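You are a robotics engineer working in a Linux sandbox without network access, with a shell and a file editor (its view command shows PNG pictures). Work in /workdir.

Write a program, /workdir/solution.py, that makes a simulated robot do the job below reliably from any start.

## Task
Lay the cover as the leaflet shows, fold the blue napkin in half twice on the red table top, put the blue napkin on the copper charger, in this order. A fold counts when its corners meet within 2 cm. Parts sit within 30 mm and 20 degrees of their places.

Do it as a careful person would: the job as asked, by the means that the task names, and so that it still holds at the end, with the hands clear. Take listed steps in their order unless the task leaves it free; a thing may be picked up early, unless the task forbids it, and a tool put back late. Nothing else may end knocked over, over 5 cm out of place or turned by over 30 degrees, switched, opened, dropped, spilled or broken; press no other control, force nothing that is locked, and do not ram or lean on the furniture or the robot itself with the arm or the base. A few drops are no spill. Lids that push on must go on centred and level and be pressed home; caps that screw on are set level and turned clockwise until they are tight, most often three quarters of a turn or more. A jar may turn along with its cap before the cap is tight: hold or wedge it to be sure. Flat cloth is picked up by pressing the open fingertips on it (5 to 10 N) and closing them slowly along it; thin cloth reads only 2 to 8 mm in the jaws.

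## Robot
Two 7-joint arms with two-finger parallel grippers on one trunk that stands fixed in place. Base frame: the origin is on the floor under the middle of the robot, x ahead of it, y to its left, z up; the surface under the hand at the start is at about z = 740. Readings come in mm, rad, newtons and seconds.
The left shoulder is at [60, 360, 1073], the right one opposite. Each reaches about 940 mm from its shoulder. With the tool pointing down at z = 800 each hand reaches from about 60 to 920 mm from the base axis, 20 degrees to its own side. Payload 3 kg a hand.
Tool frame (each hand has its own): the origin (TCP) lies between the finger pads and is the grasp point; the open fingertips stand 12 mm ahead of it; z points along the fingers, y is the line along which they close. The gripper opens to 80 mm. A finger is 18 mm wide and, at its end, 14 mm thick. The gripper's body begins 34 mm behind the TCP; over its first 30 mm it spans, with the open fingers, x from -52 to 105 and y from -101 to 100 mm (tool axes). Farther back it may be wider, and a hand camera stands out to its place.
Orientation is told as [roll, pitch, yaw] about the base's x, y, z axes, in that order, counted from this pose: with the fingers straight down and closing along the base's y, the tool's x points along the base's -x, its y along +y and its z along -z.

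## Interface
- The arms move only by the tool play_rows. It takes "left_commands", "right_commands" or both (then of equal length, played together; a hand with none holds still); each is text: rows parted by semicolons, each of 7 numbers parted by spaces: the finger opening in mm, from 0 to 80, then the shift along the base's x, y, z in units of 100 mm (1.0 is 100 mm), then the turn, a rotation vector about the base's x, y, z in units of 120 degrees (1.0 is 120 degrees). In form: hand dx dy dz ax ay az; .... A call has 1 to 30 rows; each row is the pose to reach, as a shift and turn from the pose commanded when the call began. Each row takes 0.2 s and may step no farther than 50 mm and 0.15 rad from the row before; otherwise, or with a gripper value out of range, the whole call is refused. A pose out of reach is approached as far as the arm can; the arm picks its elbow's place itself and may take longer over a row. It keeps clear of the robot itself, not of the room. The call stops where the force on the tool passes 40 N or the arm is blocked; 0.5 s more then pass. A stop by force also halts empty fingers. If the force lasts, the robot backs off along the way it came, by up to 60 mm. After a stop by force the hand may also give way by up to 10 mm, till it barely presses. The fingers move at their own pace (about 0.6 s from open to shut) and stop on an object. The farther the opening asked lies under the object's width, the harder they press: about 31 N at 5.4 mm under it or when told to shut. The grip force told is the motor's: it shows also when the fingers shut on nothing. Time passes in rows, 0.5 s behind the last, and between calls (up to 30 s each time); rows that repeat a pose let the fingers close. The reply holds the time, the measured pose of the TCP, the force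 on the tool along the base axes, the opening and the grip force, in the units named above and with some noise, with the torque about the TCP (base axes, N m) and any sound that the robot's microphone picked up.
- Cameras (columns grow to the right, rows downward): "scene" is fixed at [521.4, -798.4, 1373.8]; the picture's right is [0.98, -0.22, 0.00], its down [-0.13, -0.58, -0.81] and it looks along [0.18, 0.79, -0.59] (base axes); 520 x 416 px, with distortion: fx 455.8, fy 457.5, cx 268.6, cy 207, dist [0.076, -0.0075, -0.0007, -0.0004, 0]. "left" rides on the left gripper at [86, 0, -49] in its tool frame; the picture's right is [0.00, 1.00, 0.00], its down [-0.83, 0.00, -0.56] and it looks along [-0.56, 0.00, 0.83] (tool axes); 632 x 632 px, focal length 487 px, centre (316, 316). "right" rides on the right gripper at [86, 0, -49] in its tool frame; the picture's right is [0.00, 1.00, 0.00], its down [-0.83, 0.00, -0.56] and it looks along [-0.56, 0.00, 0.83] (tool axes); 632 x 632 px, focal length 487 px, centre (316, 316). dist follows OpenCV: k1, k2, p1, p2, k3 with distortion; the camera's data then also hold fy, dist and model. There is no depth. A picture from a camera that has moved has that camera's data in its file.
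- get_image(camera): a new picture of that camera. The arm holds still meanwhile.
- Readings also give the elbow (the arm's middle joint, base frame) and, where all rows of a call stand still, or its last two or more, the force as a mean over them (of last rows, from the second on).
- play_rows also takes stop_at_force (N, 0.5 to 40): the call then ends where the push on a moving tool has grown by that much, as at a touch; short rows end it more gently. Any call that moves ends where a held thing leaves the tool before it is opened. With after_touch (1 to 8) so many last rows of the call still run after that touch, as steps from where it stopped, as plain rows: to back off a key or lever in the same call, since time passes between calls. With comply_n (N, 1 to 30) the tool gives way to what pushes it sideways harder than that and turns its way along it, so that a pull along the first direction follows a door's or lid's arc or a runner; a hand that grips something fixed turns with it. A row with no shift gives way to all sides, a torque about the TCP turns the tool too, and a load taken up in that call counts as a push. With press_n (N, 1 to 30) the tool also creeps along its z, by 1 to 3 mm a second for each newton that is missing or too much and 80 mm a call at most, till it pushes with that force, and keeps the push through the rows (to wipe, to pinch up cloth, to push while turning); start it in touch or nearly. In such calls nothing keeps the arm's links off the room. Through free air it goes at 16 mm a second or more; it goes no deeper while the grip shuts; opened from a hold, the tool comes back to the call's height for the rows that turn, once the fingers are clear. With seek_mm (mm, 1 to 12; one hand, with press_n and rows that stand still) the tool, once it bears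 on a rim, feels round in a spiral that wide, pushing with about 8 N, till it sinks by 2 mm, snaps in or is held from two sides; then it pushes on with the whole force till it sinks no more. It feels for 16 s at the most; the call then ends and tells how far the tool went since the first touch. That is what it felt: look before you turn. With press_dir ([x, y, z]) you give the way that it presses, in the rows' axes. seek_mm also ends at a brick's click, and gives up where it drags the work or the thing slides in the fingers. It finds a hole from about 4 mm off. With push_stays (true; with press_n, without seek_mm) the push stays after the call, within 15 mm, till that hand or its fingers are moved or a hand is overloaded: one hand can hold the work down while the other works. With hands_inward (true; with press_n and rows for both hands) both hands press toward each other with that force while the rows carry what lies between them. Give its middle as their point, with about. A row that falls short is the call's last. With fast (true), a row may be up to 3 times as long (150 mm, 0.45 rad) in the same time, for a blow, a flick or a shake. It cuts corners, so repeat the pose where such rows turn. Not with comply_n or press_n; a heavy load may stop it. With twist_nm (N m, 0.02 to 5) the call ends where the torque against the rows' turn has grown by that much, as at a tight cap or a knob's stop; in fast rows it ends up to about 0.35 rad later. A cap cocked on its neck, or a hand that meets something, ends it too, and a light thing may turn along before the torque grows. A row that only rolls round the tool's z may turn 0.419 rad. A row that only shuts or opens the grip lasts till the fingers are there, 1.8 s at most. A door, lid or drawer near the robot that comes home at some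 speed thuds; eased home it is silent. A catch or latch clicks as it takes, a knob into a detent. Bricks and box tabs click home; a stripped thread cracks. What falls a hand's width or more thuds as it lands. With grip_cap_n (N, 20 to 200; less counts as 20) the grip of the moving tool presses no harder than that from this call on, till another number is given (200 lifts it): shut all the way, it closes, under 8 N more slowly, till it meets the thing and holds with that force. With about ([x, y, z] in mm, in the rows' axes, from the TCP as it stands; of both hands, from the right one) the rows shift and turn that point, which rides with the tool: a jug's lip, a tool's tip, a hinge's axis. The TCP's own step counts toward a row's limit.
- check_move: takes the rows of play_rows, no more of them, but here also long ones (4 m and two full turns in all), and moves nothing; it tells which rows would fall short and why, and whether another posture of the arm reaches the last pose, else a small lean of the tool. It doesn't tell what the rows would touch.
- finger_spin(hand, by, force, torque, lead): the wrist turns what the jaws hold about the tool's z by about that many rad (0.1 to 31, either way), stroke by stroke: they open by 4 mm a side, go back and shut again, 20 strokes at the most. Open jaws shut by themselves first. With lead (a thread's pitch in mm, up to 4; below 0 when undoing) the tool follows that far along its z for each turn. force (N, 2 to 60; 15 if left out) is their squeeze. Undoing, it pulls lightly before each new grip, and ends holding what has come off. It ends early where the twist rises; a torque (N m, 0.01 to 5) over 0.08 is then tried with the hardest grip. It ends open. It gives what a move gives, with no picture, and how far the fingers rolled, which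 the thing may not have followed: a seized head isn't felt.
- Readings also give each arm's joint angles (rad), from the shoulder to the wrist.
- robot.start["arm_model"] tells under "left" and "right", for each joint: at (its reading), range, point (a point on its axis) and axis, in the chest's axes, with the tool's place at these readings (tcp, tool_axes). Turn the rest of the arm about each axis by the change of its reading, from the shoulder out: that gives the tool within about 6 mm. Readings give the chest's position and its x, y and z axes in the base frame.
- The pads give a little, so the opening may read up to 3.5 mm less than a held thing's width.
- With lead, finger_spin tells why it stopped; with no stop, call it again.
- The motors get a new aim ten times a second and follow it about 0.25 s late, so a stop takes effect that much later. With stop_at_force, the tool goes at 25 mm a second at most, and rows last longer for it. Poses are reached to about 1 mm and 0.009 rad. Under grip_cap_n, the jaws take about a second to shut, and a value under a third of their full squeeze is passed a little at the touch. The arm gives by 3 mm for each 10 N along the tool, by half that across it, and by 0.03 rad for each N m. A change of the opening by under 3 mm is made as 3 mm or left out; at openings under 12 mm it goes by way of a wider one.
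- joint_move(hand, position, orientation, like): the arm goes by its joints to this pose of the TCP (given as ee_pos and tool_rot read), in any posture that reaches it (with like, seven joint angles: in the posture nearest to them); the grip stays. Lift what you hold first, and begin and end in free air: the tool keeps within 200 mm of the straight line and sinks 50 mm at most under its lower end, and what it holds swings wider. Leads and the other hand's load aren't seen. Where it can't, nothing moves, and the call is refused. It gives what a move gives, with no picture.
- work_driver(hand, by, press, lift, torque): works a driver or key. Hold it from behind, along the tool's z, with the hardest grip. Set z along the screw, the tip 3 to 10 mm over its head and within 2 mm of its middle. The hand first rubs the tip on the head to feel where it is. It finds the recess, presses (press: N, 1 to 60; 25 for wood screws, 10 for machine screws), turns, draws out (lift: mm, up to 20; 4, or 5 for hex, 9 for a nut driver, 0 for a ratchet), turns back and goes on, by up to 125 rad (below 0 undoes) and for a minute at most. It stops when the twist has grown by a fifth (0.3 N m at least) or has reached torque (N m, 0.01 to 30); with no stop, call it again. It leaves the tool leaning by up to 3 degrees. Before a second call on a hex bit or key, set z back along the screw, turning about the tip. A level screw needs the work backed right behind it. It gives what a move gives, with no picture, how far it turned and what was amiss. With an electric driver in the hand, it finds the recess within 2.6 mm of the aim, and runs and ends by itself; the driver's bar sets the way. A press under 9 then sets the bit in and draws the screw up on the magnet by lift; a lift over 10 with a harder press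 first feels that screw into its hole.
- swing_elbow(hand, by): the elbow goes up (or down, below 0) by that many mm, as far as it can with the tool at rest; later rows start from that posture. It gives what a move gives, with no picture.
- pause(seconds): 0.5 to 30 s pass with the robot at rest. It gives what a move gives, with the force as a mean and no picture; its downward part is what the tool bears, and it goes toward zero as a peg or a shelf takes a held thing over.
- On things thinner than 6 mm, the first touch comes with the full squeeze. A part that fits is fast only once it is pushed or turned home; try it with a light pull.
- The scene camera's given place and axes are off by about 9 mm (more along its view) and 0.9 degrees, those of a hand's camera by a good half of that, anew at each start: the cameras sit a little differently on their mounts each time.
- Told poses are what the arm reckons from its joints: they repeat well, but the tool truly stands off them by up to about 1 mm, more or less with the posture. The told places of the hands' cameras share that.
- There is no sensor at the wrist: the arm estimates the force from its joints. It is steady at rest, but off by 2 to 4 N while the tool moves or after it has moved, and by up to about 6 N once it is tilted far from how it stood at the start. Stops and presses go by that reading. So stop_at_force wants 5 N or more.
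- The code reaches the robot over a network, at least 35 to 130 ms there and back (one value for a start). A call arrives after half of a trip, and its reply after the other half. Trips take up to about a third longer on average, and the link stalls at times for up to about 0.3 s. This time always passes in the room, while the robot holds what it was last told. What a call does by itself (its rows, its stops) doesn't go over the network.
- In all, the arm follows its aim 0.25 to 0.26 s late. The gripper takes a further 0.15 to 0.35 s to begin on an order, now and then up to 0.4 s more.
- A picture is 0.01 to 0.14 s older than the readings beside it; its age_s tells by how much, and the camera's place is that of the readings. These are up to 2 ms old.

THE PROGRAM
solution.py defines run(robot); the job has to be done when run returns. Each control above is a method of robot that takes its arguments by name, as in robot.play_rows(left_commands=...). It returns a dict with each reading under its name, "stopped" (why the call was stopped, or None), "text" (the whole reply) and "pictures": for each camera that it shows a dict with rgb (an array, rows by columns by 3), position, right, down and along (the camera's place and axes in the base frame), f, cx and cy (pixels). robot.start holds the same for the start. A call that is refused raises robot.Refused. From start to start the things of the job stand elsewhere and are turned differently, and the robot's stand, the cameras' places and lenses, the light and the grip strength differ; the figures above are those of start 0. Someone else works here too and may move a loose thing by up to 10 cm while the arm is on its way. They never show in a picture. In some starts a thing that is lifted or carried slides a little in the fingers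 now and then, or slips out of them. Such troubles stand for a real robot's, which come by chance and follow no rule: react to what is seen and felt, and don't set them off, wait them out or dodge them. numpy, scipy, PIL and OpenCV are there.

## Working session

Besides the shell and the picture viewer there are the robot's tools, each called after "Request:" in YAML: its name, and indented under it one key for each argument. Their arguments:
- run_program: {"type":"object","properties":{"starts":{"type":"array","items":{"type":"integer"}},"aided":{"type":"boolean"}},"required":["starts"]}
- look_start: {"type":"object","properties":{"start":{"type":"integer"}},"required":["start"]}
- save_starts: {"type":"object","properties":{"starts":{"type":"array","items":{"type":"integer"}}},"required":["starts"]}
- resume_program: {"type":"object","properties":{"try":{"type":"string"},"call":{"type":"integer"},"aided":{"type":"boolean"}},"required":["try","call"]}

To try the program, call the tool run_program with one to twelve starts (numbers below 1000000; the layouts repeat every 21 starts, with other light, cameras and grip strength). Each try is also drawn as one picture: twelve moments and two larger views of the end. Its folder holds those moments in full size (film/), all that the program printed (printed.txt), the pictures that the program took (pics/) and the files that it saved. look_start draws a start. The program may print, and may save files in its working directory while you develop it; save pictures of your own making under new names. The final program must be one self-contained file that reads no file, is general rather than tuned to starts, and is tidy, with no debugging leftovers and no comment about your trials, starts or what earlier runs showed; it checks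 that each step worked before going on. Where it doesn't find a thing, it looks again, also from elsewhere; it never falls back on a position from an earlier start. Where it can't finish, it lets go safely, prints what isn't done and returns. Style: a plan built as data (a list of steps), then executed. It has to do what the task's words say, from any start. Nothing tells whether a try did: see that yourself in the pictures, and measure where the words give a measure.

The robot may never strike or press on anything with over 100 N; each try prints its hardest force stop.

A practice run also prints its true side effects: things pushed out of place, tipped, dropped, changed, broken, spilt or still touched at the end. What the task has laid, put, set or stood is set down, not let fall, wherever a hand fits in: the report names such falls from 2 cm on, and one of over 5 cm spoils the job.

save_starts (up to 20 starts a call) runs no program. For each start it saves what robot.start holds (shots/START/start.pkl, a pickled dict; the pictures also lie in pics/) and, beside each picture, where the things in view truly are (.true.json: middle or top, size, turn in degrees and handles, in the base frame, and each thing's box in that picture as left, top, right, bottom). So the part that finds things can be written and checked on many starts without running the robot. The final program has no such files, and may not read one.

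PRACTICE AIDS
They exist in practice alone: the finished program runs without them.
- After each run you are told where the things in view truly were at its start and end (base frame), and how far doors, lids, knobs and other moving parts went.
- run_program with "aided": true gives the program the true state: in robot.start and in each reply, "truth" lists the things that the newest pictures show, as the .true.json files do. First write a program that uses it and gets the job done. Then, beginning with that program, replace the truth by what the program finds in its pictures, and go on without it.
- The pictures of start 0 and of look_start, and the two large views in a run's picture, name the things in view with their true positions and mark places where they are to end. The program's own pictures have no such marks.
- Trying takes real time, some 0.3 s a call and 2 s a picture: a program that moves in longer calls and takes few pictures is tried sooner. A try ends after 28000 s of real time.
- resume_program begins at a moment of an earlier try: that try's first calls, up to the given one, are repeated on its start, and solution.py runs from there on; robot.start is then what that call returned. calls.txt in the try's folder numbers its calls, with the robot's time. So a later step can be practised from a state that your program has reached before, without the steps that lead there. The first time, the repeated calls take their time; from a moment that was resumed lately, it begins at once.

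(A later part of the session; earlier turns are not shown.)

Request:
run_program:
  starts: [42005,42008,42018,42001,42003,42007,42009,42011,42013,42014,42016,42020]

```text
start 42005: the program ran to its end; ended at 1005 s after 483 calls; force stops 0; side effects: none; picture: runs/103_start42005/film.png
truly, at the start (base frame, mm): dessert fork middle [852.0, 237.0, 746.0], turned -87.0 degrees; dessert spoon middle [757.0, 200.0, 747.0], turned -102.0 degrees; blue shot glass middle [735.0, 31.0, 774.0], turned -129.0 degrees; pink favour box middle [850.0, -356.0, 761.0], turned -91.0 degrees; gold tea light middle [828.0, 60.0, 755.0], turned -71.0 degrees; blue napkin middle [588.0, 220.0, 758.0], its own corners [[619.0, 305.0, 742.0], [673.0, 174.0, 741.0], [638.0, 104.0, 741.0], [505.0, 228.0, 741.0]], 29% lying open; red table top top [810.0, 0.0, 740.0], turned -90.0 degrees; cover charger top [650.0, -170.0, 745.0], turned -90.0 degrees; copper charger middle [650.0, -170.0, 747.0], turned -90.0 degrees
truly, at the end (base frame, mm): dessert fork middle [628.0, 14.0, 746.0], turned 0.0 degrees; dessert spoon middle [629.0, -359.0, 747.0], turned 0.0 degrees; blue shot glass middle [798.0, -309.0, 774.0], turned 166.0 degrees; pink favour box middle [813.0, -41.0, 761.0], turned 177.0 degrees; gold tea light middle [845.0, -149.0, 763.0], turned -113.0 degrees; blue napkin middle [588.0, 220.0, 758.0], its own corners [[619.0, 305.0, 742.0], [673.0, 174.0, 741.0], [638.0, 104.0, 741.0], [505.0, 228.0, 741.0]], 29% lying open; red table top top [810.0, 0.0, 740.0], turned -90.0 degrees; cover charger top [650.0, -170.0, 745.0], turned -90.0 degrees
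moving the glass: the right hand did not get there (stopped in row 24 (right hand): the held thing left the tool; the commanded pose is now the measured one)
moving the tea light: the right hand did not get there (stopped in row 30 (right hand): the held thing left the tool; the commanded pose is now the measured one)
lay the tea light: the tea light is not to be seen
lay the tea light: the tea light is not to be seen
lay the tea light: the tea light is not to be seen
lay the tea light: the tea light is not to be seen
Not done: lay the tea light; spread the napkin; check the cover before folding; fold the napkin in half; fold it in half again; turn its open side to the edge; put the napkin on the charger; check the cover at the end

start 42008: the program ran to its end; ended at 771 s after 383 calls; force stops 0; side effects: none; picture: runs/103_start42008/film.png
truly, at the start (base frame, mm): dessert fork middle [826.0, 331.0, 746.0], turned -89.0 degrees; dessert spoon middle [746.0, 268.0, 747.0], turned -106.0 degrees; blue shot glass middle [713.0, 27.0, 774.0], turned -128.0 degrees; pink favour box middle [733.0, -426.0, 761.0], turned -62.0 degrees; gold tea light middle [781.0, 112.0, 755.0], turned -70.0 degrees; blue napkin middle [588.0, 220.0, 758.0], its own corners [[619.0, 304.0, 742.0], [673.0, 174.0, 741.0], [638.0, 104.0, 741.0], [505.0, 228.0, 741.0]], 29% lying open; red table top top [810.0, 0.0, 740.0], turned -90.0 degrees; cover charger top [650.0, -170.0, 745.0], turned -90.0 degrees; copper charger middle [650.0, -170.0, 747.0], turned -90.0 degrees
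truly, at the end (base frame, mm): dessert fork middle [637.0, 19.0, 746.0], turned 1.0 degrees; dessert spoon middle [628.0, -361.0, 747.0], turned 0.0 degrees; blue shot glass middle [792.0, -314.0, 774.0], turned -150.0 degrees; pink favour box middle [811.0, -39.0, 761.0], turned -179.0 degrees; gold tea light middle [843.0, -170.0, 755.0], turned -115.0 degrees; blue napkin middle [651.0, -165.0, 747.0], its own corners [[563.0, -241.0, 747.0], [563.0, -237.0, 747.0], [563.0, -235.0, 751.0], [566.0, -234.0, 750.0]], 26% lying open; cover charger top [649.0, -170.0, 745.0], turned -90.0 degrees
lay the fork: no way to bring the fork to its place
moving the fork: the left hand did not get there (stopped in row 20 (left hand): the held thing left the tool; the commanded pose is now the measured one)
The cover is laid, and the napkin lies folded on the charger.

start 42018: the program ran to its end; ended at 843 s after 393 calls; force stops 0; side effects: none; picture: runs/103_start42018/film.png
truly, at the start (base frame, mm): dessert fork middle [851.0, 291.0, 746.0], turned -96.0 degrees; dessert spoon middle [746.0, 280.0, 747.0], turned -112.0 degrees; blue shot glass middle [709.0, 79.0, 774.0], turned -62.0 degrees; pink favour box middle [845.0, -295.0, 761.0], turned -75.0 degrees; gold tea light middle [863.0, -77.0, 755.0], turned -85.0 degrees; blue napkin middle [588.0, 220.0, 758.0], its own corners [[619.0, 304.0, 742.0], [673.0, 174.0, 741.0], [638.0, 104.0, 741.0], [505.0, 228.0, 741.0]], 29% lying open; red table top top [810.0, 0.0, 740.0], turned -90.0 degrees; cover charger top [650.0, -170.0, 745.0], turned -90.0 degrees; copper charger middle [650.0, -170.0, 747.0], turned -90.0 degrees
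truly, at the end (base frame, mm): dessert fork middle [628.0, 11.0, 746.0], turned 0.0 degrees; dessert spoon middle [628.0, -363.0, 747.0], turned -1.0 degrees; blue shot glass middle [798.0, -311.0, 774.0], turned -92.0 degrees; pink favour box middle [809.0, -43.0, 761.0], turned -90.0 degrees; gold tea light middle [843.0, -172.0, 755.0], turned -69.0 degrees; blue napkin middle [647.0, -167.0, 747.0], its own corners [[556.0, -238.0, 748.0], [556.0, -236.0, 747.0], [556.0, -233.0, 751.0], [560.0, -236.0, 751.0]], 26% lying open; red table top top [810.0, 0.0, 740.0], turned -90.0 degrees; cover charger top [645.0, -172.0, 745.0], turned -91.0 degrees
The cover is laid, and the napkin lies folded on the charger.

start 42001: the program ran to its end; ended at 735 s after 360 calls; force stops 0; side effects: none; picture: runs/103_start42001/film.png
truly, at the start (base frame, mm): dessert fork middle [843.0, 246.0, 746.0], turned -92.0 degrees; dessert spoon middle [742.0, 292.0, 747.0], turned -111.0 degrees; blue shot glass middle [712.0, 145.0, 774.0], turned -82.0 degrees; pink favour box middle [890.0, -281.0, 761.0], turned -88.0 degrees; gold tea light middle [766.0, 45.0, 755.0], turned -119.0 degrees; blue napkin middle [588.0, 220.0, 758.0], its own corners [[619.0, 304.0, 742.0], [673.0, 174.0, 741.0], [638.0, 104.0, 741.0], [505.0, 228.0, 741.0]], 29% lying open; red table top top [810.0, 0.0, 740.0], turned -90.0 degrees; cover charger top [650.0, -170.0, 745.0], turned -90.0 degrees; copper charger middle [650.0, -170.0, 747.0], turned -90.0 degrees
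truly, at the end (base frame, mm): dessert fork middle [627.0, 7.0, 746.0], turned -1.0 degrees; dessert spoon middle [627.0, -358.0, 747.0], turned 0.0 degrees; blue shot glass middle [798.0, -311.0, 774.0], turned -81.0 degrees; pink favour box middle [806.0, -43.0, 761.0], turned -90.0 degrees; gold tea light middle [841.0, -171.0, 755.0], turned -125.0 degrees; blue napkin middle [648.0, -164.0, 748.0], its own corners [[563.0, -240.0, 747.0], [562.0, -238.0, 747.0], [560.0, -236.0, 751.0], [563.0, -237.0, 750.0]], 26% lying open; cover charger top [646.0, -169.0, 745.0], turned -89.0 degrees
moving the tea light: the right hand did not get there (stopped in row 22 (right hand): the held thing left the tool; the commanded pose is now the measured one)
The cover is laid, and the napkin lies folded on the charger.

start 42003: the program ran to its end; ended at 766 s after 367 calls; force stops 0; side effects: none; picture: runs/103_start42003/film.png
truly, at the start (base frame, mm): dessert fork middle [827.0, 272.0, 746.0], turned -92.0 degrees; dessert spoon middle [762.0, 301.0, 747.0], turned -85.0 degrees; blue shot glass middle [733.0, 30.0, 774.0], turned -76.0 degrees; pink favour box middle [939.0, -376.0, 761.0], turned -44.0 degrees; gold tea light middle [699.0, 106.0, 755.0], turned -110.0 degrees; blue napkin middle [588.0, 220.0, 758.0], its own corners [[619.0, 304.0, 742.0], [673.0, 174.0, 741.0], [638.0, 104.0, 741.0], [505.0, 228.0, 741.0]], 29% lying open; red table top top [810.0, 0.0, 740.0], turned -90.0 degrees; cover charger top [650.0, -170.0, 745.0], turned -90.0 degrees; copper charger middle [650.0, -170.0, 747.0], turned -90.0 degrees
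truly, at the end (base frame, mm): dessert fork middle [630.0, 14.0, 746.0], turned 0.0 degrees; dessert spoon middle [627.0, -362.0, 747.0], turned -1.0 degrees; blue shot glass middle [800.0, -311.0, 774.0], turned -90.0 degrees; pink favour box middle [798.0, -42.0, 761.0], turned -3.0 degrees; gold tea light middle [844.0, -171.0, 755.0], turned -141.0 degrees; blue napkin middle [648.0, -164.0, 747.0], its own corners [[560.0, -237.0, 747.0], [559.0, -235.0, 747.0], [561.0, -236.0, 750.0], [564.0, -237.0, 750.0]], 26% lying open; red table top top [810.0, 0.0, 740.0], turned -90.0 degrees; cover charger top [647.0, -169.0, 745.0], turned -89.0 degrees
lay the fork: no way to bring the fork to its place
The cover is laid, and the napkin lies folded on the charger.

start 42007: the program ran to its end; ended at 848 s after 380 calls; force stops 0; side effects: none; picture: runs/103_start42007/film.png
truly, at the start (base frame, mm): dessert fork middle [856.0, 373.0, 746.0], turned -95.0 degrees; dessert spoon middle [741.0, 402.0, 747.0], turned -103.0 degrees; blue shot glass middle [840.0, 228.0, 774.0], turned -97.0 degrees; pink favour box middle [871.0, -311.0, 761.0], turned -49.0 degrees; gold tea light middle [731.0, 201.0, 755.0], turned -123.0 degrees; blue napkin middle [588.0, 320.0, 758.0], its own corners [[619.0, 404.0, 742.0], [673.0, 274.0, 741.0], [638.0, 204.0, 741.0], [505.0, 328.0, 741.0]], 29% lying open; red table top top [810.0, 100.0, 740.0], turned -90.0 degrees; cover charger top [650.0, -70.0, 745.0], turned -90.0 degrees; copper charger middle [650.0, -70.0, 747.0], turned -90.0 degrees
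truly, at the end (base frame, mm): dessert fork middle [629.0, 113.0, 746.0], turned 0.0 degrees; dessert spoon middle [631.0, -261.0, 747.0], turned 0.0 degrees; blue shot glass middle [799.0, -210.0, 774.0], turned -173.0 degrees; pink favour box middle [806.0, 58.0, 761.0], turned 1.0 degrees; gold tea light middle [842.0, -72.0, 755.0], turned 146.0 degrees; blue napkin middle [650.0, -66.0, 747.0], its own corners [[561.0, -139.0, 748.0], [561.0, -136.0, 747.0], [563.0, -137.0, 751.0], [565.0, -138.0, 750.0]], 26% lying open; cover charger top [647.0, -69.0, 745.0], turned -89.0 degrees
moving the fork: it is not in the fingers
The cover is laid, and the napkin lies folded on the charger.

start 42009: the program ran to its end; ended at 931 s after 450 calls; force stops 0; side effects: none; picture: runs/103_start42009/film.png
truly, at the start (base frame, mm): dessert fork middle [776.0, 347.0, 746.0], turned -97.0 degrees; dessert spoon middle [710.0, 324.0, 747.0], turned -91.0 degrees; blue shot glass middle [752.0, 75.0, 774.0], turned -93.0 degrees; pink favour box middle [811.0, -431.0, 761.0], turned -98.0 degrees; gold tea light middle [834.0, 27.0, 755.0], turned -100.0 degrees; blue napkin middle [588.0, 220.0, 758.0], its own corners [[619.0, 304.0, 742.0], [673.0, 174.0, 741.0], [638.0, 104.0, 741.0], [505.0, 228.0, 741.0]], 29% lying open; red table top top [810.0, 0.0, 740.0], turned -90.0 degrees; cover charger top [650.0, -170.0, 745.0], turned -90.0 degrees; copper charger middle [650.0, -170.0, 747.0], turned -90.0 degrees; leaflet middle [989.0, -89.0, 873.0], turned -92.0 degrees
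truly, at the end (base frame, mm): dessert fork middle [626.0, 15.0, 746.0], turned 0.0 degrees; dessert spoon middle [628.0, -358.0, 747.0], turned 0.0 degrees; blue shot glass middle [797.0, -309.0, 774.0], turned -108.0 degrees; pink favour box middle [803.0, -39.0, 761.0], turned 0.0 degrees; gold tea light middle [842.0, -168.0, 755.0], turned 139.0 degrees; blue napkin middle [646.0, -166.0, 748.0], its own corners [[559.0, -240.0, 748.0], [554.0, -231.0, 747.0], [556.0, -234.0, 751.0], [557.0, -234.0, 750.0]], 26% lying open; red table top top [810.0, 0.0, 740.0], turned -90.0 degrees; cover charger top [647.0, -169.0, 745.0], turned -89.0 degrees
moving the favour box: the fingers met something on the way down
The cover is laid, and the napkin lies folded on the charger.

start 42011: the program ran to its end; ended at 783 s after 386 calls; force stops 0; side effects: none; picture: runs/103_start42011/film.png
truly, at the start (base frame, mm): dessert fork middle [902.0, 306.0, 746.0], turned -121.0 degrees; dessert spoon middle [773.0, 303.0, 747.0], turned -95.0 degrees; blue shot glass middle [764.0, 153.0, 774.0], turned -60.0 degrees; pink favour box middle [729.0, -399.0, 761.0], turned -93.0 degrees; gold tea light middle [748.0, 47.0, 755.0], turned -88.0 degrees; blue napkin middle [588.0, 220.0, 758.0], its own corners [[619.0, 304.0, 742.0], [673.0, 174.0, 741.0], [638.0, 104.0, 741.0], [505.0, 228.0, 741.0]], 29% lying open; red table top top [810.0, 0.0, 740.0], turned -90.0 degrees; cover charger top [650.0, -170.0, 745.0], turned -90.0 degrees; copper charger middle [650.0, -170.0, 747.0], turned -90.0 degrees
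truly, at the end (base frame, mm): dessert fork middle [629.0, 12.0, 746.0], turned 0.0 degrees; dessert spoon middle [627.0, -363.0, 747.0], turned 0.0 degrees; blue shot glass middle [798.0, -311.0, 774.0], turned -78.0 degrees; pink favour box middle [810.0, -42.0, 761.0], turned -180.0 degrees; gold tea light middle [842.0, -171.0, 755.0], turned -103.0 degrees; blue napkin middle [652.0, -166.0, 747.0], its own corners [[564.0, -240.0, 747.0], [563.0, -237.0, 747.0], [565.0, -235.0, 750.0], [567.0, -237.0, 750.0]], 26% lying open; red table top top [810.0, 0.0, 740.0], turned -90.0 degrees; cover charger top [650.0, -170.0, 745.0], turned -90.0 degrees
moving the fork: the left hand did not get there (stopped in row 2 (left hand): the held thing left the tool; the commanded pose is now the measured one)
The cover is laid, and the napkin lies folded on the charger.

start 42013: the program ran to its end; ended at 705 s after 355 calls; force stops 1, the hardest at 40 N; side effects: none; picture: runs/103_start42013/film.png
truly, at the start (base frame, mm): dessert fork middle [850.0, 287.0, 746.0], turned -96.0 degrees; dessert spoon middle [761.0, 247.0, 747.0], turned -101.0 degrees; blue shot glass middle [680.0, 106.0, 774.0], turned -60.0 degrees; pink favour box middle [670.0, -462.0, 761.0], turned -80.0 degrees; gold tea light middle [842.0, -21.0, 755.0], turned -86.0 degrees; blue napkin middle [588.0, 220.0, 758.0], its own corners [[619.0, 305.0, 742.0], [673.0, 174.0, 741.0], [638.0, 104.0, 741.0], [505.0, 228.0, 741.0]], 29% lying open; red table top top [810.0, 0.0, 740.0], turned -90.0 degrees; cover charger top [650.0, -170.0, 745.0], turned -90.0 degrees; copper charger middle [650.0, -170.0, 747.0], turned -90.0 degrees
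truly, at the end (base frame, mm): dessert fork middle [628.0, 13.0, 746.0], turned 0.0 degrees; dessert spoon middle [628.0, -362.0, 747.0], turned -1.0 degrees; blue shot glass middle [798.0, -310.0, 774.0], turned -30.0 degrees; pink favour box middle [808.0, -40.0, 761.0], turned -91.0 degrees; gold tea light middle [841.0, -171.0, 755.0], turned -101.0 degrees; blue napkin middle [649.0, -166.0, 747.0], its own corners [[563.0, -243.0, 748.0], [562.0, -240.0, 747.0], [560.0, -238.0, 749.0], [566.0, -240.0, 750.0]], 26% lying open; cover charger top [647.0, -169.0, 745.0], turned -89.0 degrees
moving the favour box: the right hand did not get there (stopped in row 11 (right hand): the held thing left the tool; the commanded pose is now the measured one)
The cover is laid, and the napkin lies folded on the charger.

start 42014: the program ran to its end; ended at 2426 s after 1026 calls; force stops 1, the hardest at 40 N; side effects: none; picture: runs/103_start42014/film.png
truly, at the start (base frame, mm): dessert fork middle [823.0, 237.0, 746.0], turned -71.0 degrees; dessert spoon middle [727.0, 195.0, 747.0], turned -85.0 degrees; blue shot glass middle [734.0, 10.0, 774.0], turned -78.0 degrees; pink favour box middle [896.0, -380.0, 761.0], turned -64.0 degrees; gold tea light middle [732.0, -69.0, 755.0], turned -70.0 degrees; blue napkin middle [588.0, 120.0, 758.0], its own corners [[619.0, 205.0, 742.0], [673.0, 74.0, 741.0], [638.0, 4.0, 741.0], [505.0, 128.0, 741.0]], 29% lying open; red table top top [810.0, -100.0, 740.0], turned -90.0 degrees; cover charger top [650.0, -270.0, 745.0], turned -90.0 degrees; copper charger middle [650.0, -270.0, 747.0], turned -90.0 degrees
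truly, at the end (base frame, mm): dessert fork middle [629.0, -86.0, 746.0], turned 0.0 degrees; dessert spoon middle [629.0, -457.0, 747.0], turned 0.0 degrees; blue shot glass middle [798.0, -411.0, 774.0], turned -108.0 degrees; pink favour box middle [809.0, -141.0, 761.0], turned -83.0 degrees; gold tea light middle [843.0, -271.0, 755.0], turned -130.0 degrees; blue napkin middle [679.0, 291.0, 753.0], its own corners [[672.0, 243.0, 757.0], [715.0, 267.0, 741.0], [571.0, 170.0, 741.0], [692.0, 232.0, 747.0]], 25% lying open; red table top top [810.0, -100.0, 740.0], turned -90.0 degrees; cover charger top [650.0, -270.0, 745.0], turned -90.0 degrees; copper charger middle [650.0, -270.0, 747.0], turned -90.0 degrees
spread the napkin: the napkin does not lie open
spread the napkin: the napkin does not lie open
spread the napkin: the napkin does not lie open
spread the napkin: no corner of the napkin lies free
spread the napkin: no corner of the napkin lies free
spread the napkin: the napkin does not unfold
spread the napkin: the right hand did not get there (fell short)
spread the napkin: no corner of the napkin lies free
spread the napkin: the left hand did not get there (fell short)
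spread the napkin: the right hand did not get there (fell short)
spread the napkin: no corner of the napkin lies free
spread the napkin: the right hand did not get there (fell short)
Not done: spread the napkin; check the cover before folding; fold the napkin in half; fold it in half again; turn its open side to the edge; put the napkin on the charger; check the cover at the end

start 42016: the program ran to its end; ended at 661 s after 323 calls; force stops 0; side effects: none; picture: runs/103_start42016/film.png
truly, at the start (base frame, mm): dessert fork middle [818.0, 240.0, 746.0], turned -72.0 degrees; dessert spoon middle [730.0, 326.0, 747.0], turned -83.0 degrees; blue shot glass middle [734.0, 144.0, 774.0], turned -102.0 degrees; pink favour box middle [872.0, -389.0, 761.0], turned -56.0 degrees; gold tea light middle [762.0, 44.0, 755.0], turned -114.0 degrees; blue napkin middle [588.0, 220.0, 758.0], its own corners [[619.0, 304.0, 742.0], [673.0, 174.0, 741.0], [638.0, 104.0, 741.0], [505.0, 228.0, 741.0]], 29% lying open; red table top top [810.0, 0.0, 740.0], turned -90.0 degrees; cover charger top [650.0, -170.0, 745.0], turned -90.0 degrees; copper charger middle [650.0, -170.0, 747.0], turned -90.0 degrees
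truly, at the end (base frame, mm): dessert fork middle [627.0, 14.0, 746.0], turned 0.0 degrees; dessert spoon middle [626.0, -362.0, 747.0], turned -1.0 degrees; blue shot glass middle [797.0, -311.0, 774.0], turned -117.0 degrees; pink favour box middle [807.0, -40.0, 761.0], turned 0.0 degrees; gold tea light middle [843.0, -171.0, 755.0], turned -84.0 degrees; blue napkin middle [652.0, -166.0, 747.0], its own corners [[564.0, -241.0, 747.0], [564.0, -238.0, 747.0], [562.0, -235.0, 750.0], [567.0, -236.0, 750.0]], 26% lying open; cover charger top [650.0, -170.0, 745.0], turned -90.0 degrees
The cover is laid, and the napkin lies folded on the charger.

start 42020: the program ran to its end; ended at 734 s after 358 calls; force stops 0; side effects: none; picture: runs/103_start42020/film.png
truly, at the start (base frame, mm): dessert fork middle [919.0, 310.0, 746.0], turned -71.0 degrees; dessert spoon middle [759.0, 304.0, 747.0], turned -84.0 degrees; blue shot glass middle [730.0, 100.0, 774.0], turned -95.0 degrees; pink favour box middle [806.0, -434.0, 761.0], turned -113.0 degrees; gold tea light middle [809.0, 76.0, 755.0], turned -112.0 degrees; blue napkin middle [588.0, 220.0, 758.0], its own corners [[619.0, 304.0, 742.0], [673.0, 174.0, 741.0], [638.0, 104.0, 741.0], [505.0, 228.0, 741.0]], 29% lying open; red table top top [810.0, 0.0, 740.0], turned -90.0 degrees; cover charger top [650.0, -170.0, 745.0], turned -90.0 degrees; copper charger middle [650.0, -170.0, 747.0], turned -90.0 degrees
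truly, at the end (base frame, mm): dessert fork middle [629.0, 14.0, 746.0], turned 0.0 degrees; dessert spoon middle [626.0, -363.0, 747.0], turned 0.0 degrees; blue shot glass middle [797.0, -310.0, 774.0], turned -112.0 degrees; pink favour box middle [807.0, -41.0, 761.0], turned -180.0 degrees; gold tea light middle [842.0, -169.0, 755.0], turned 128.0 degrees; blue napkin middle [652.0, -166.0, 747.0], its own corners [[565.0, -239.0, 748.0], [565.0, -238.0, 746.0], [562.0, -237.0, 751.0], [566.0, -239.0, 750.0]], 26% lying open; red table top top [810.0, 0.0, 740.0], turned -90.0 degrees; cover charger top [650.0, -170.0, 745.0], turned -90.0 degrees
The cover is laid, and the napkin lies folded on the charger.
```

```bash
cd /workdir; cmp solution.py solution_103.py && echo same; grep -n -i "force\|stopped" runs/103_start42013/calls.txt | grep -i "40\|overload" | head -5; grep -n -i "40 N" runs/103_start42014/calls.txt | head -5
```

```text
same
```

View /workdir/runs/103_start42005/film.png

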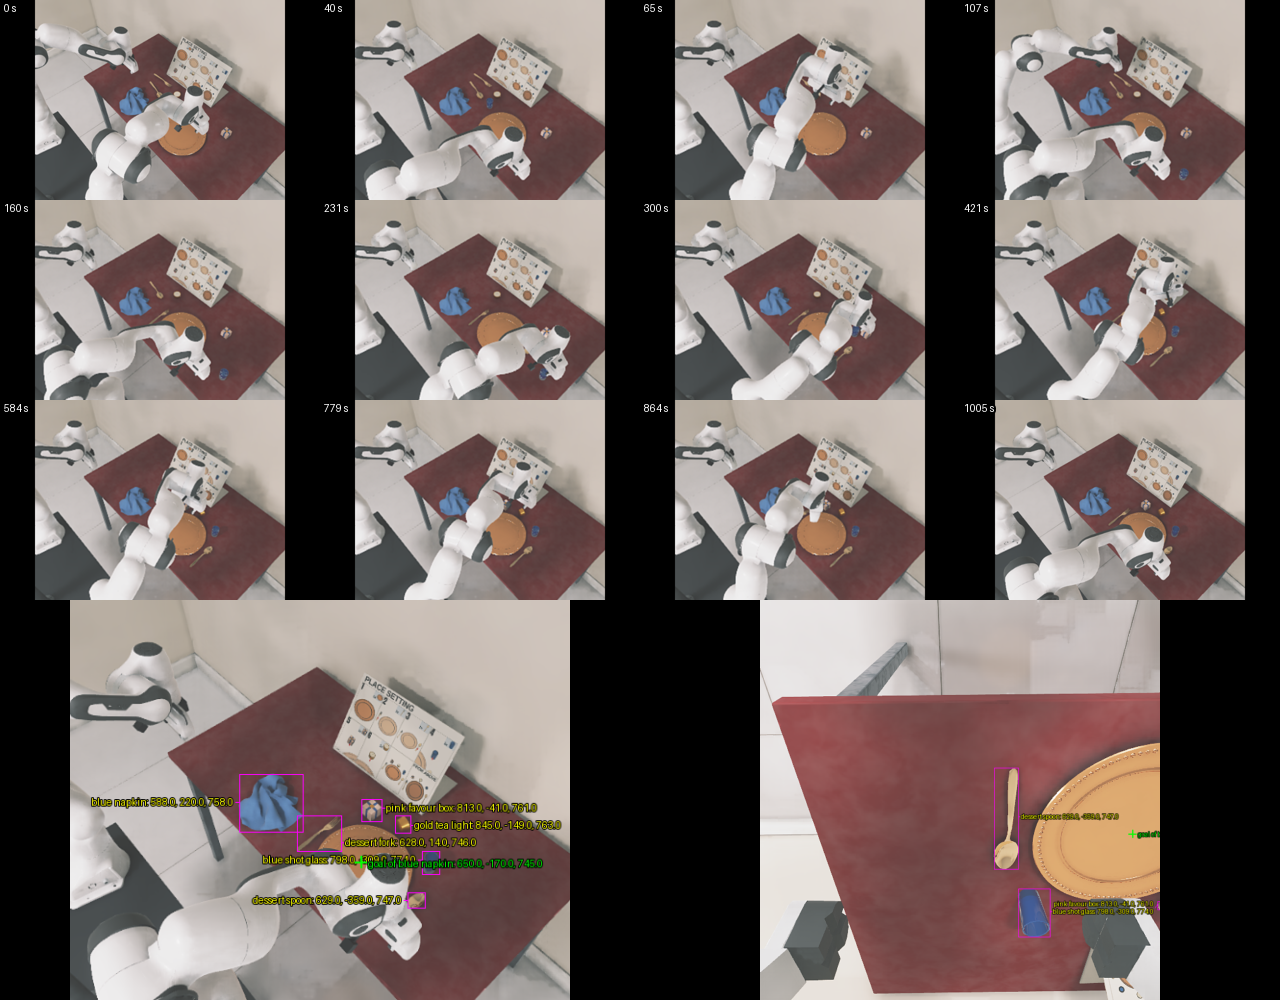

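View /workdir/runs/103_start42014/film.png

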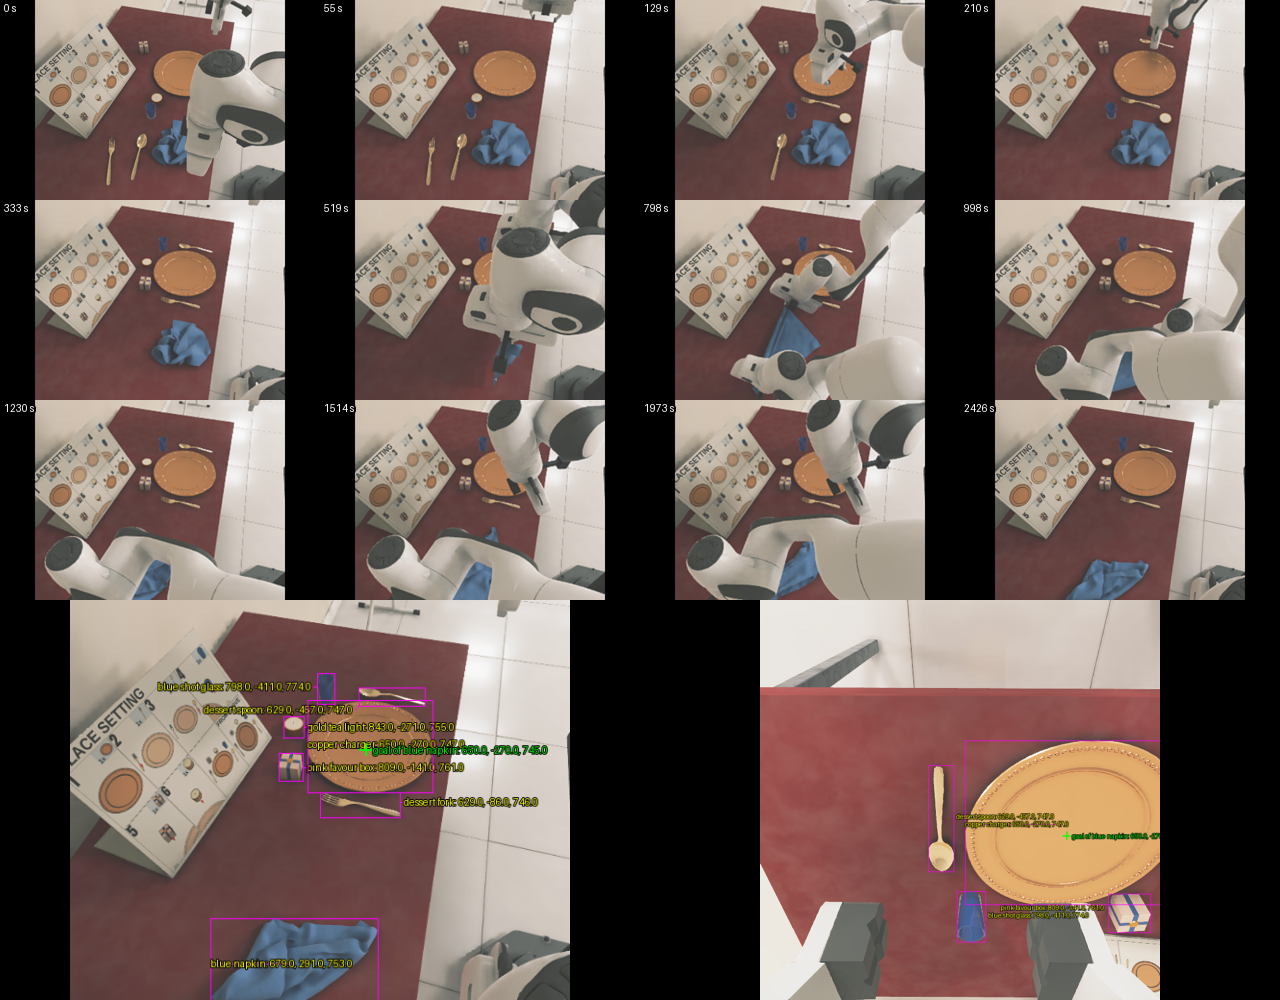

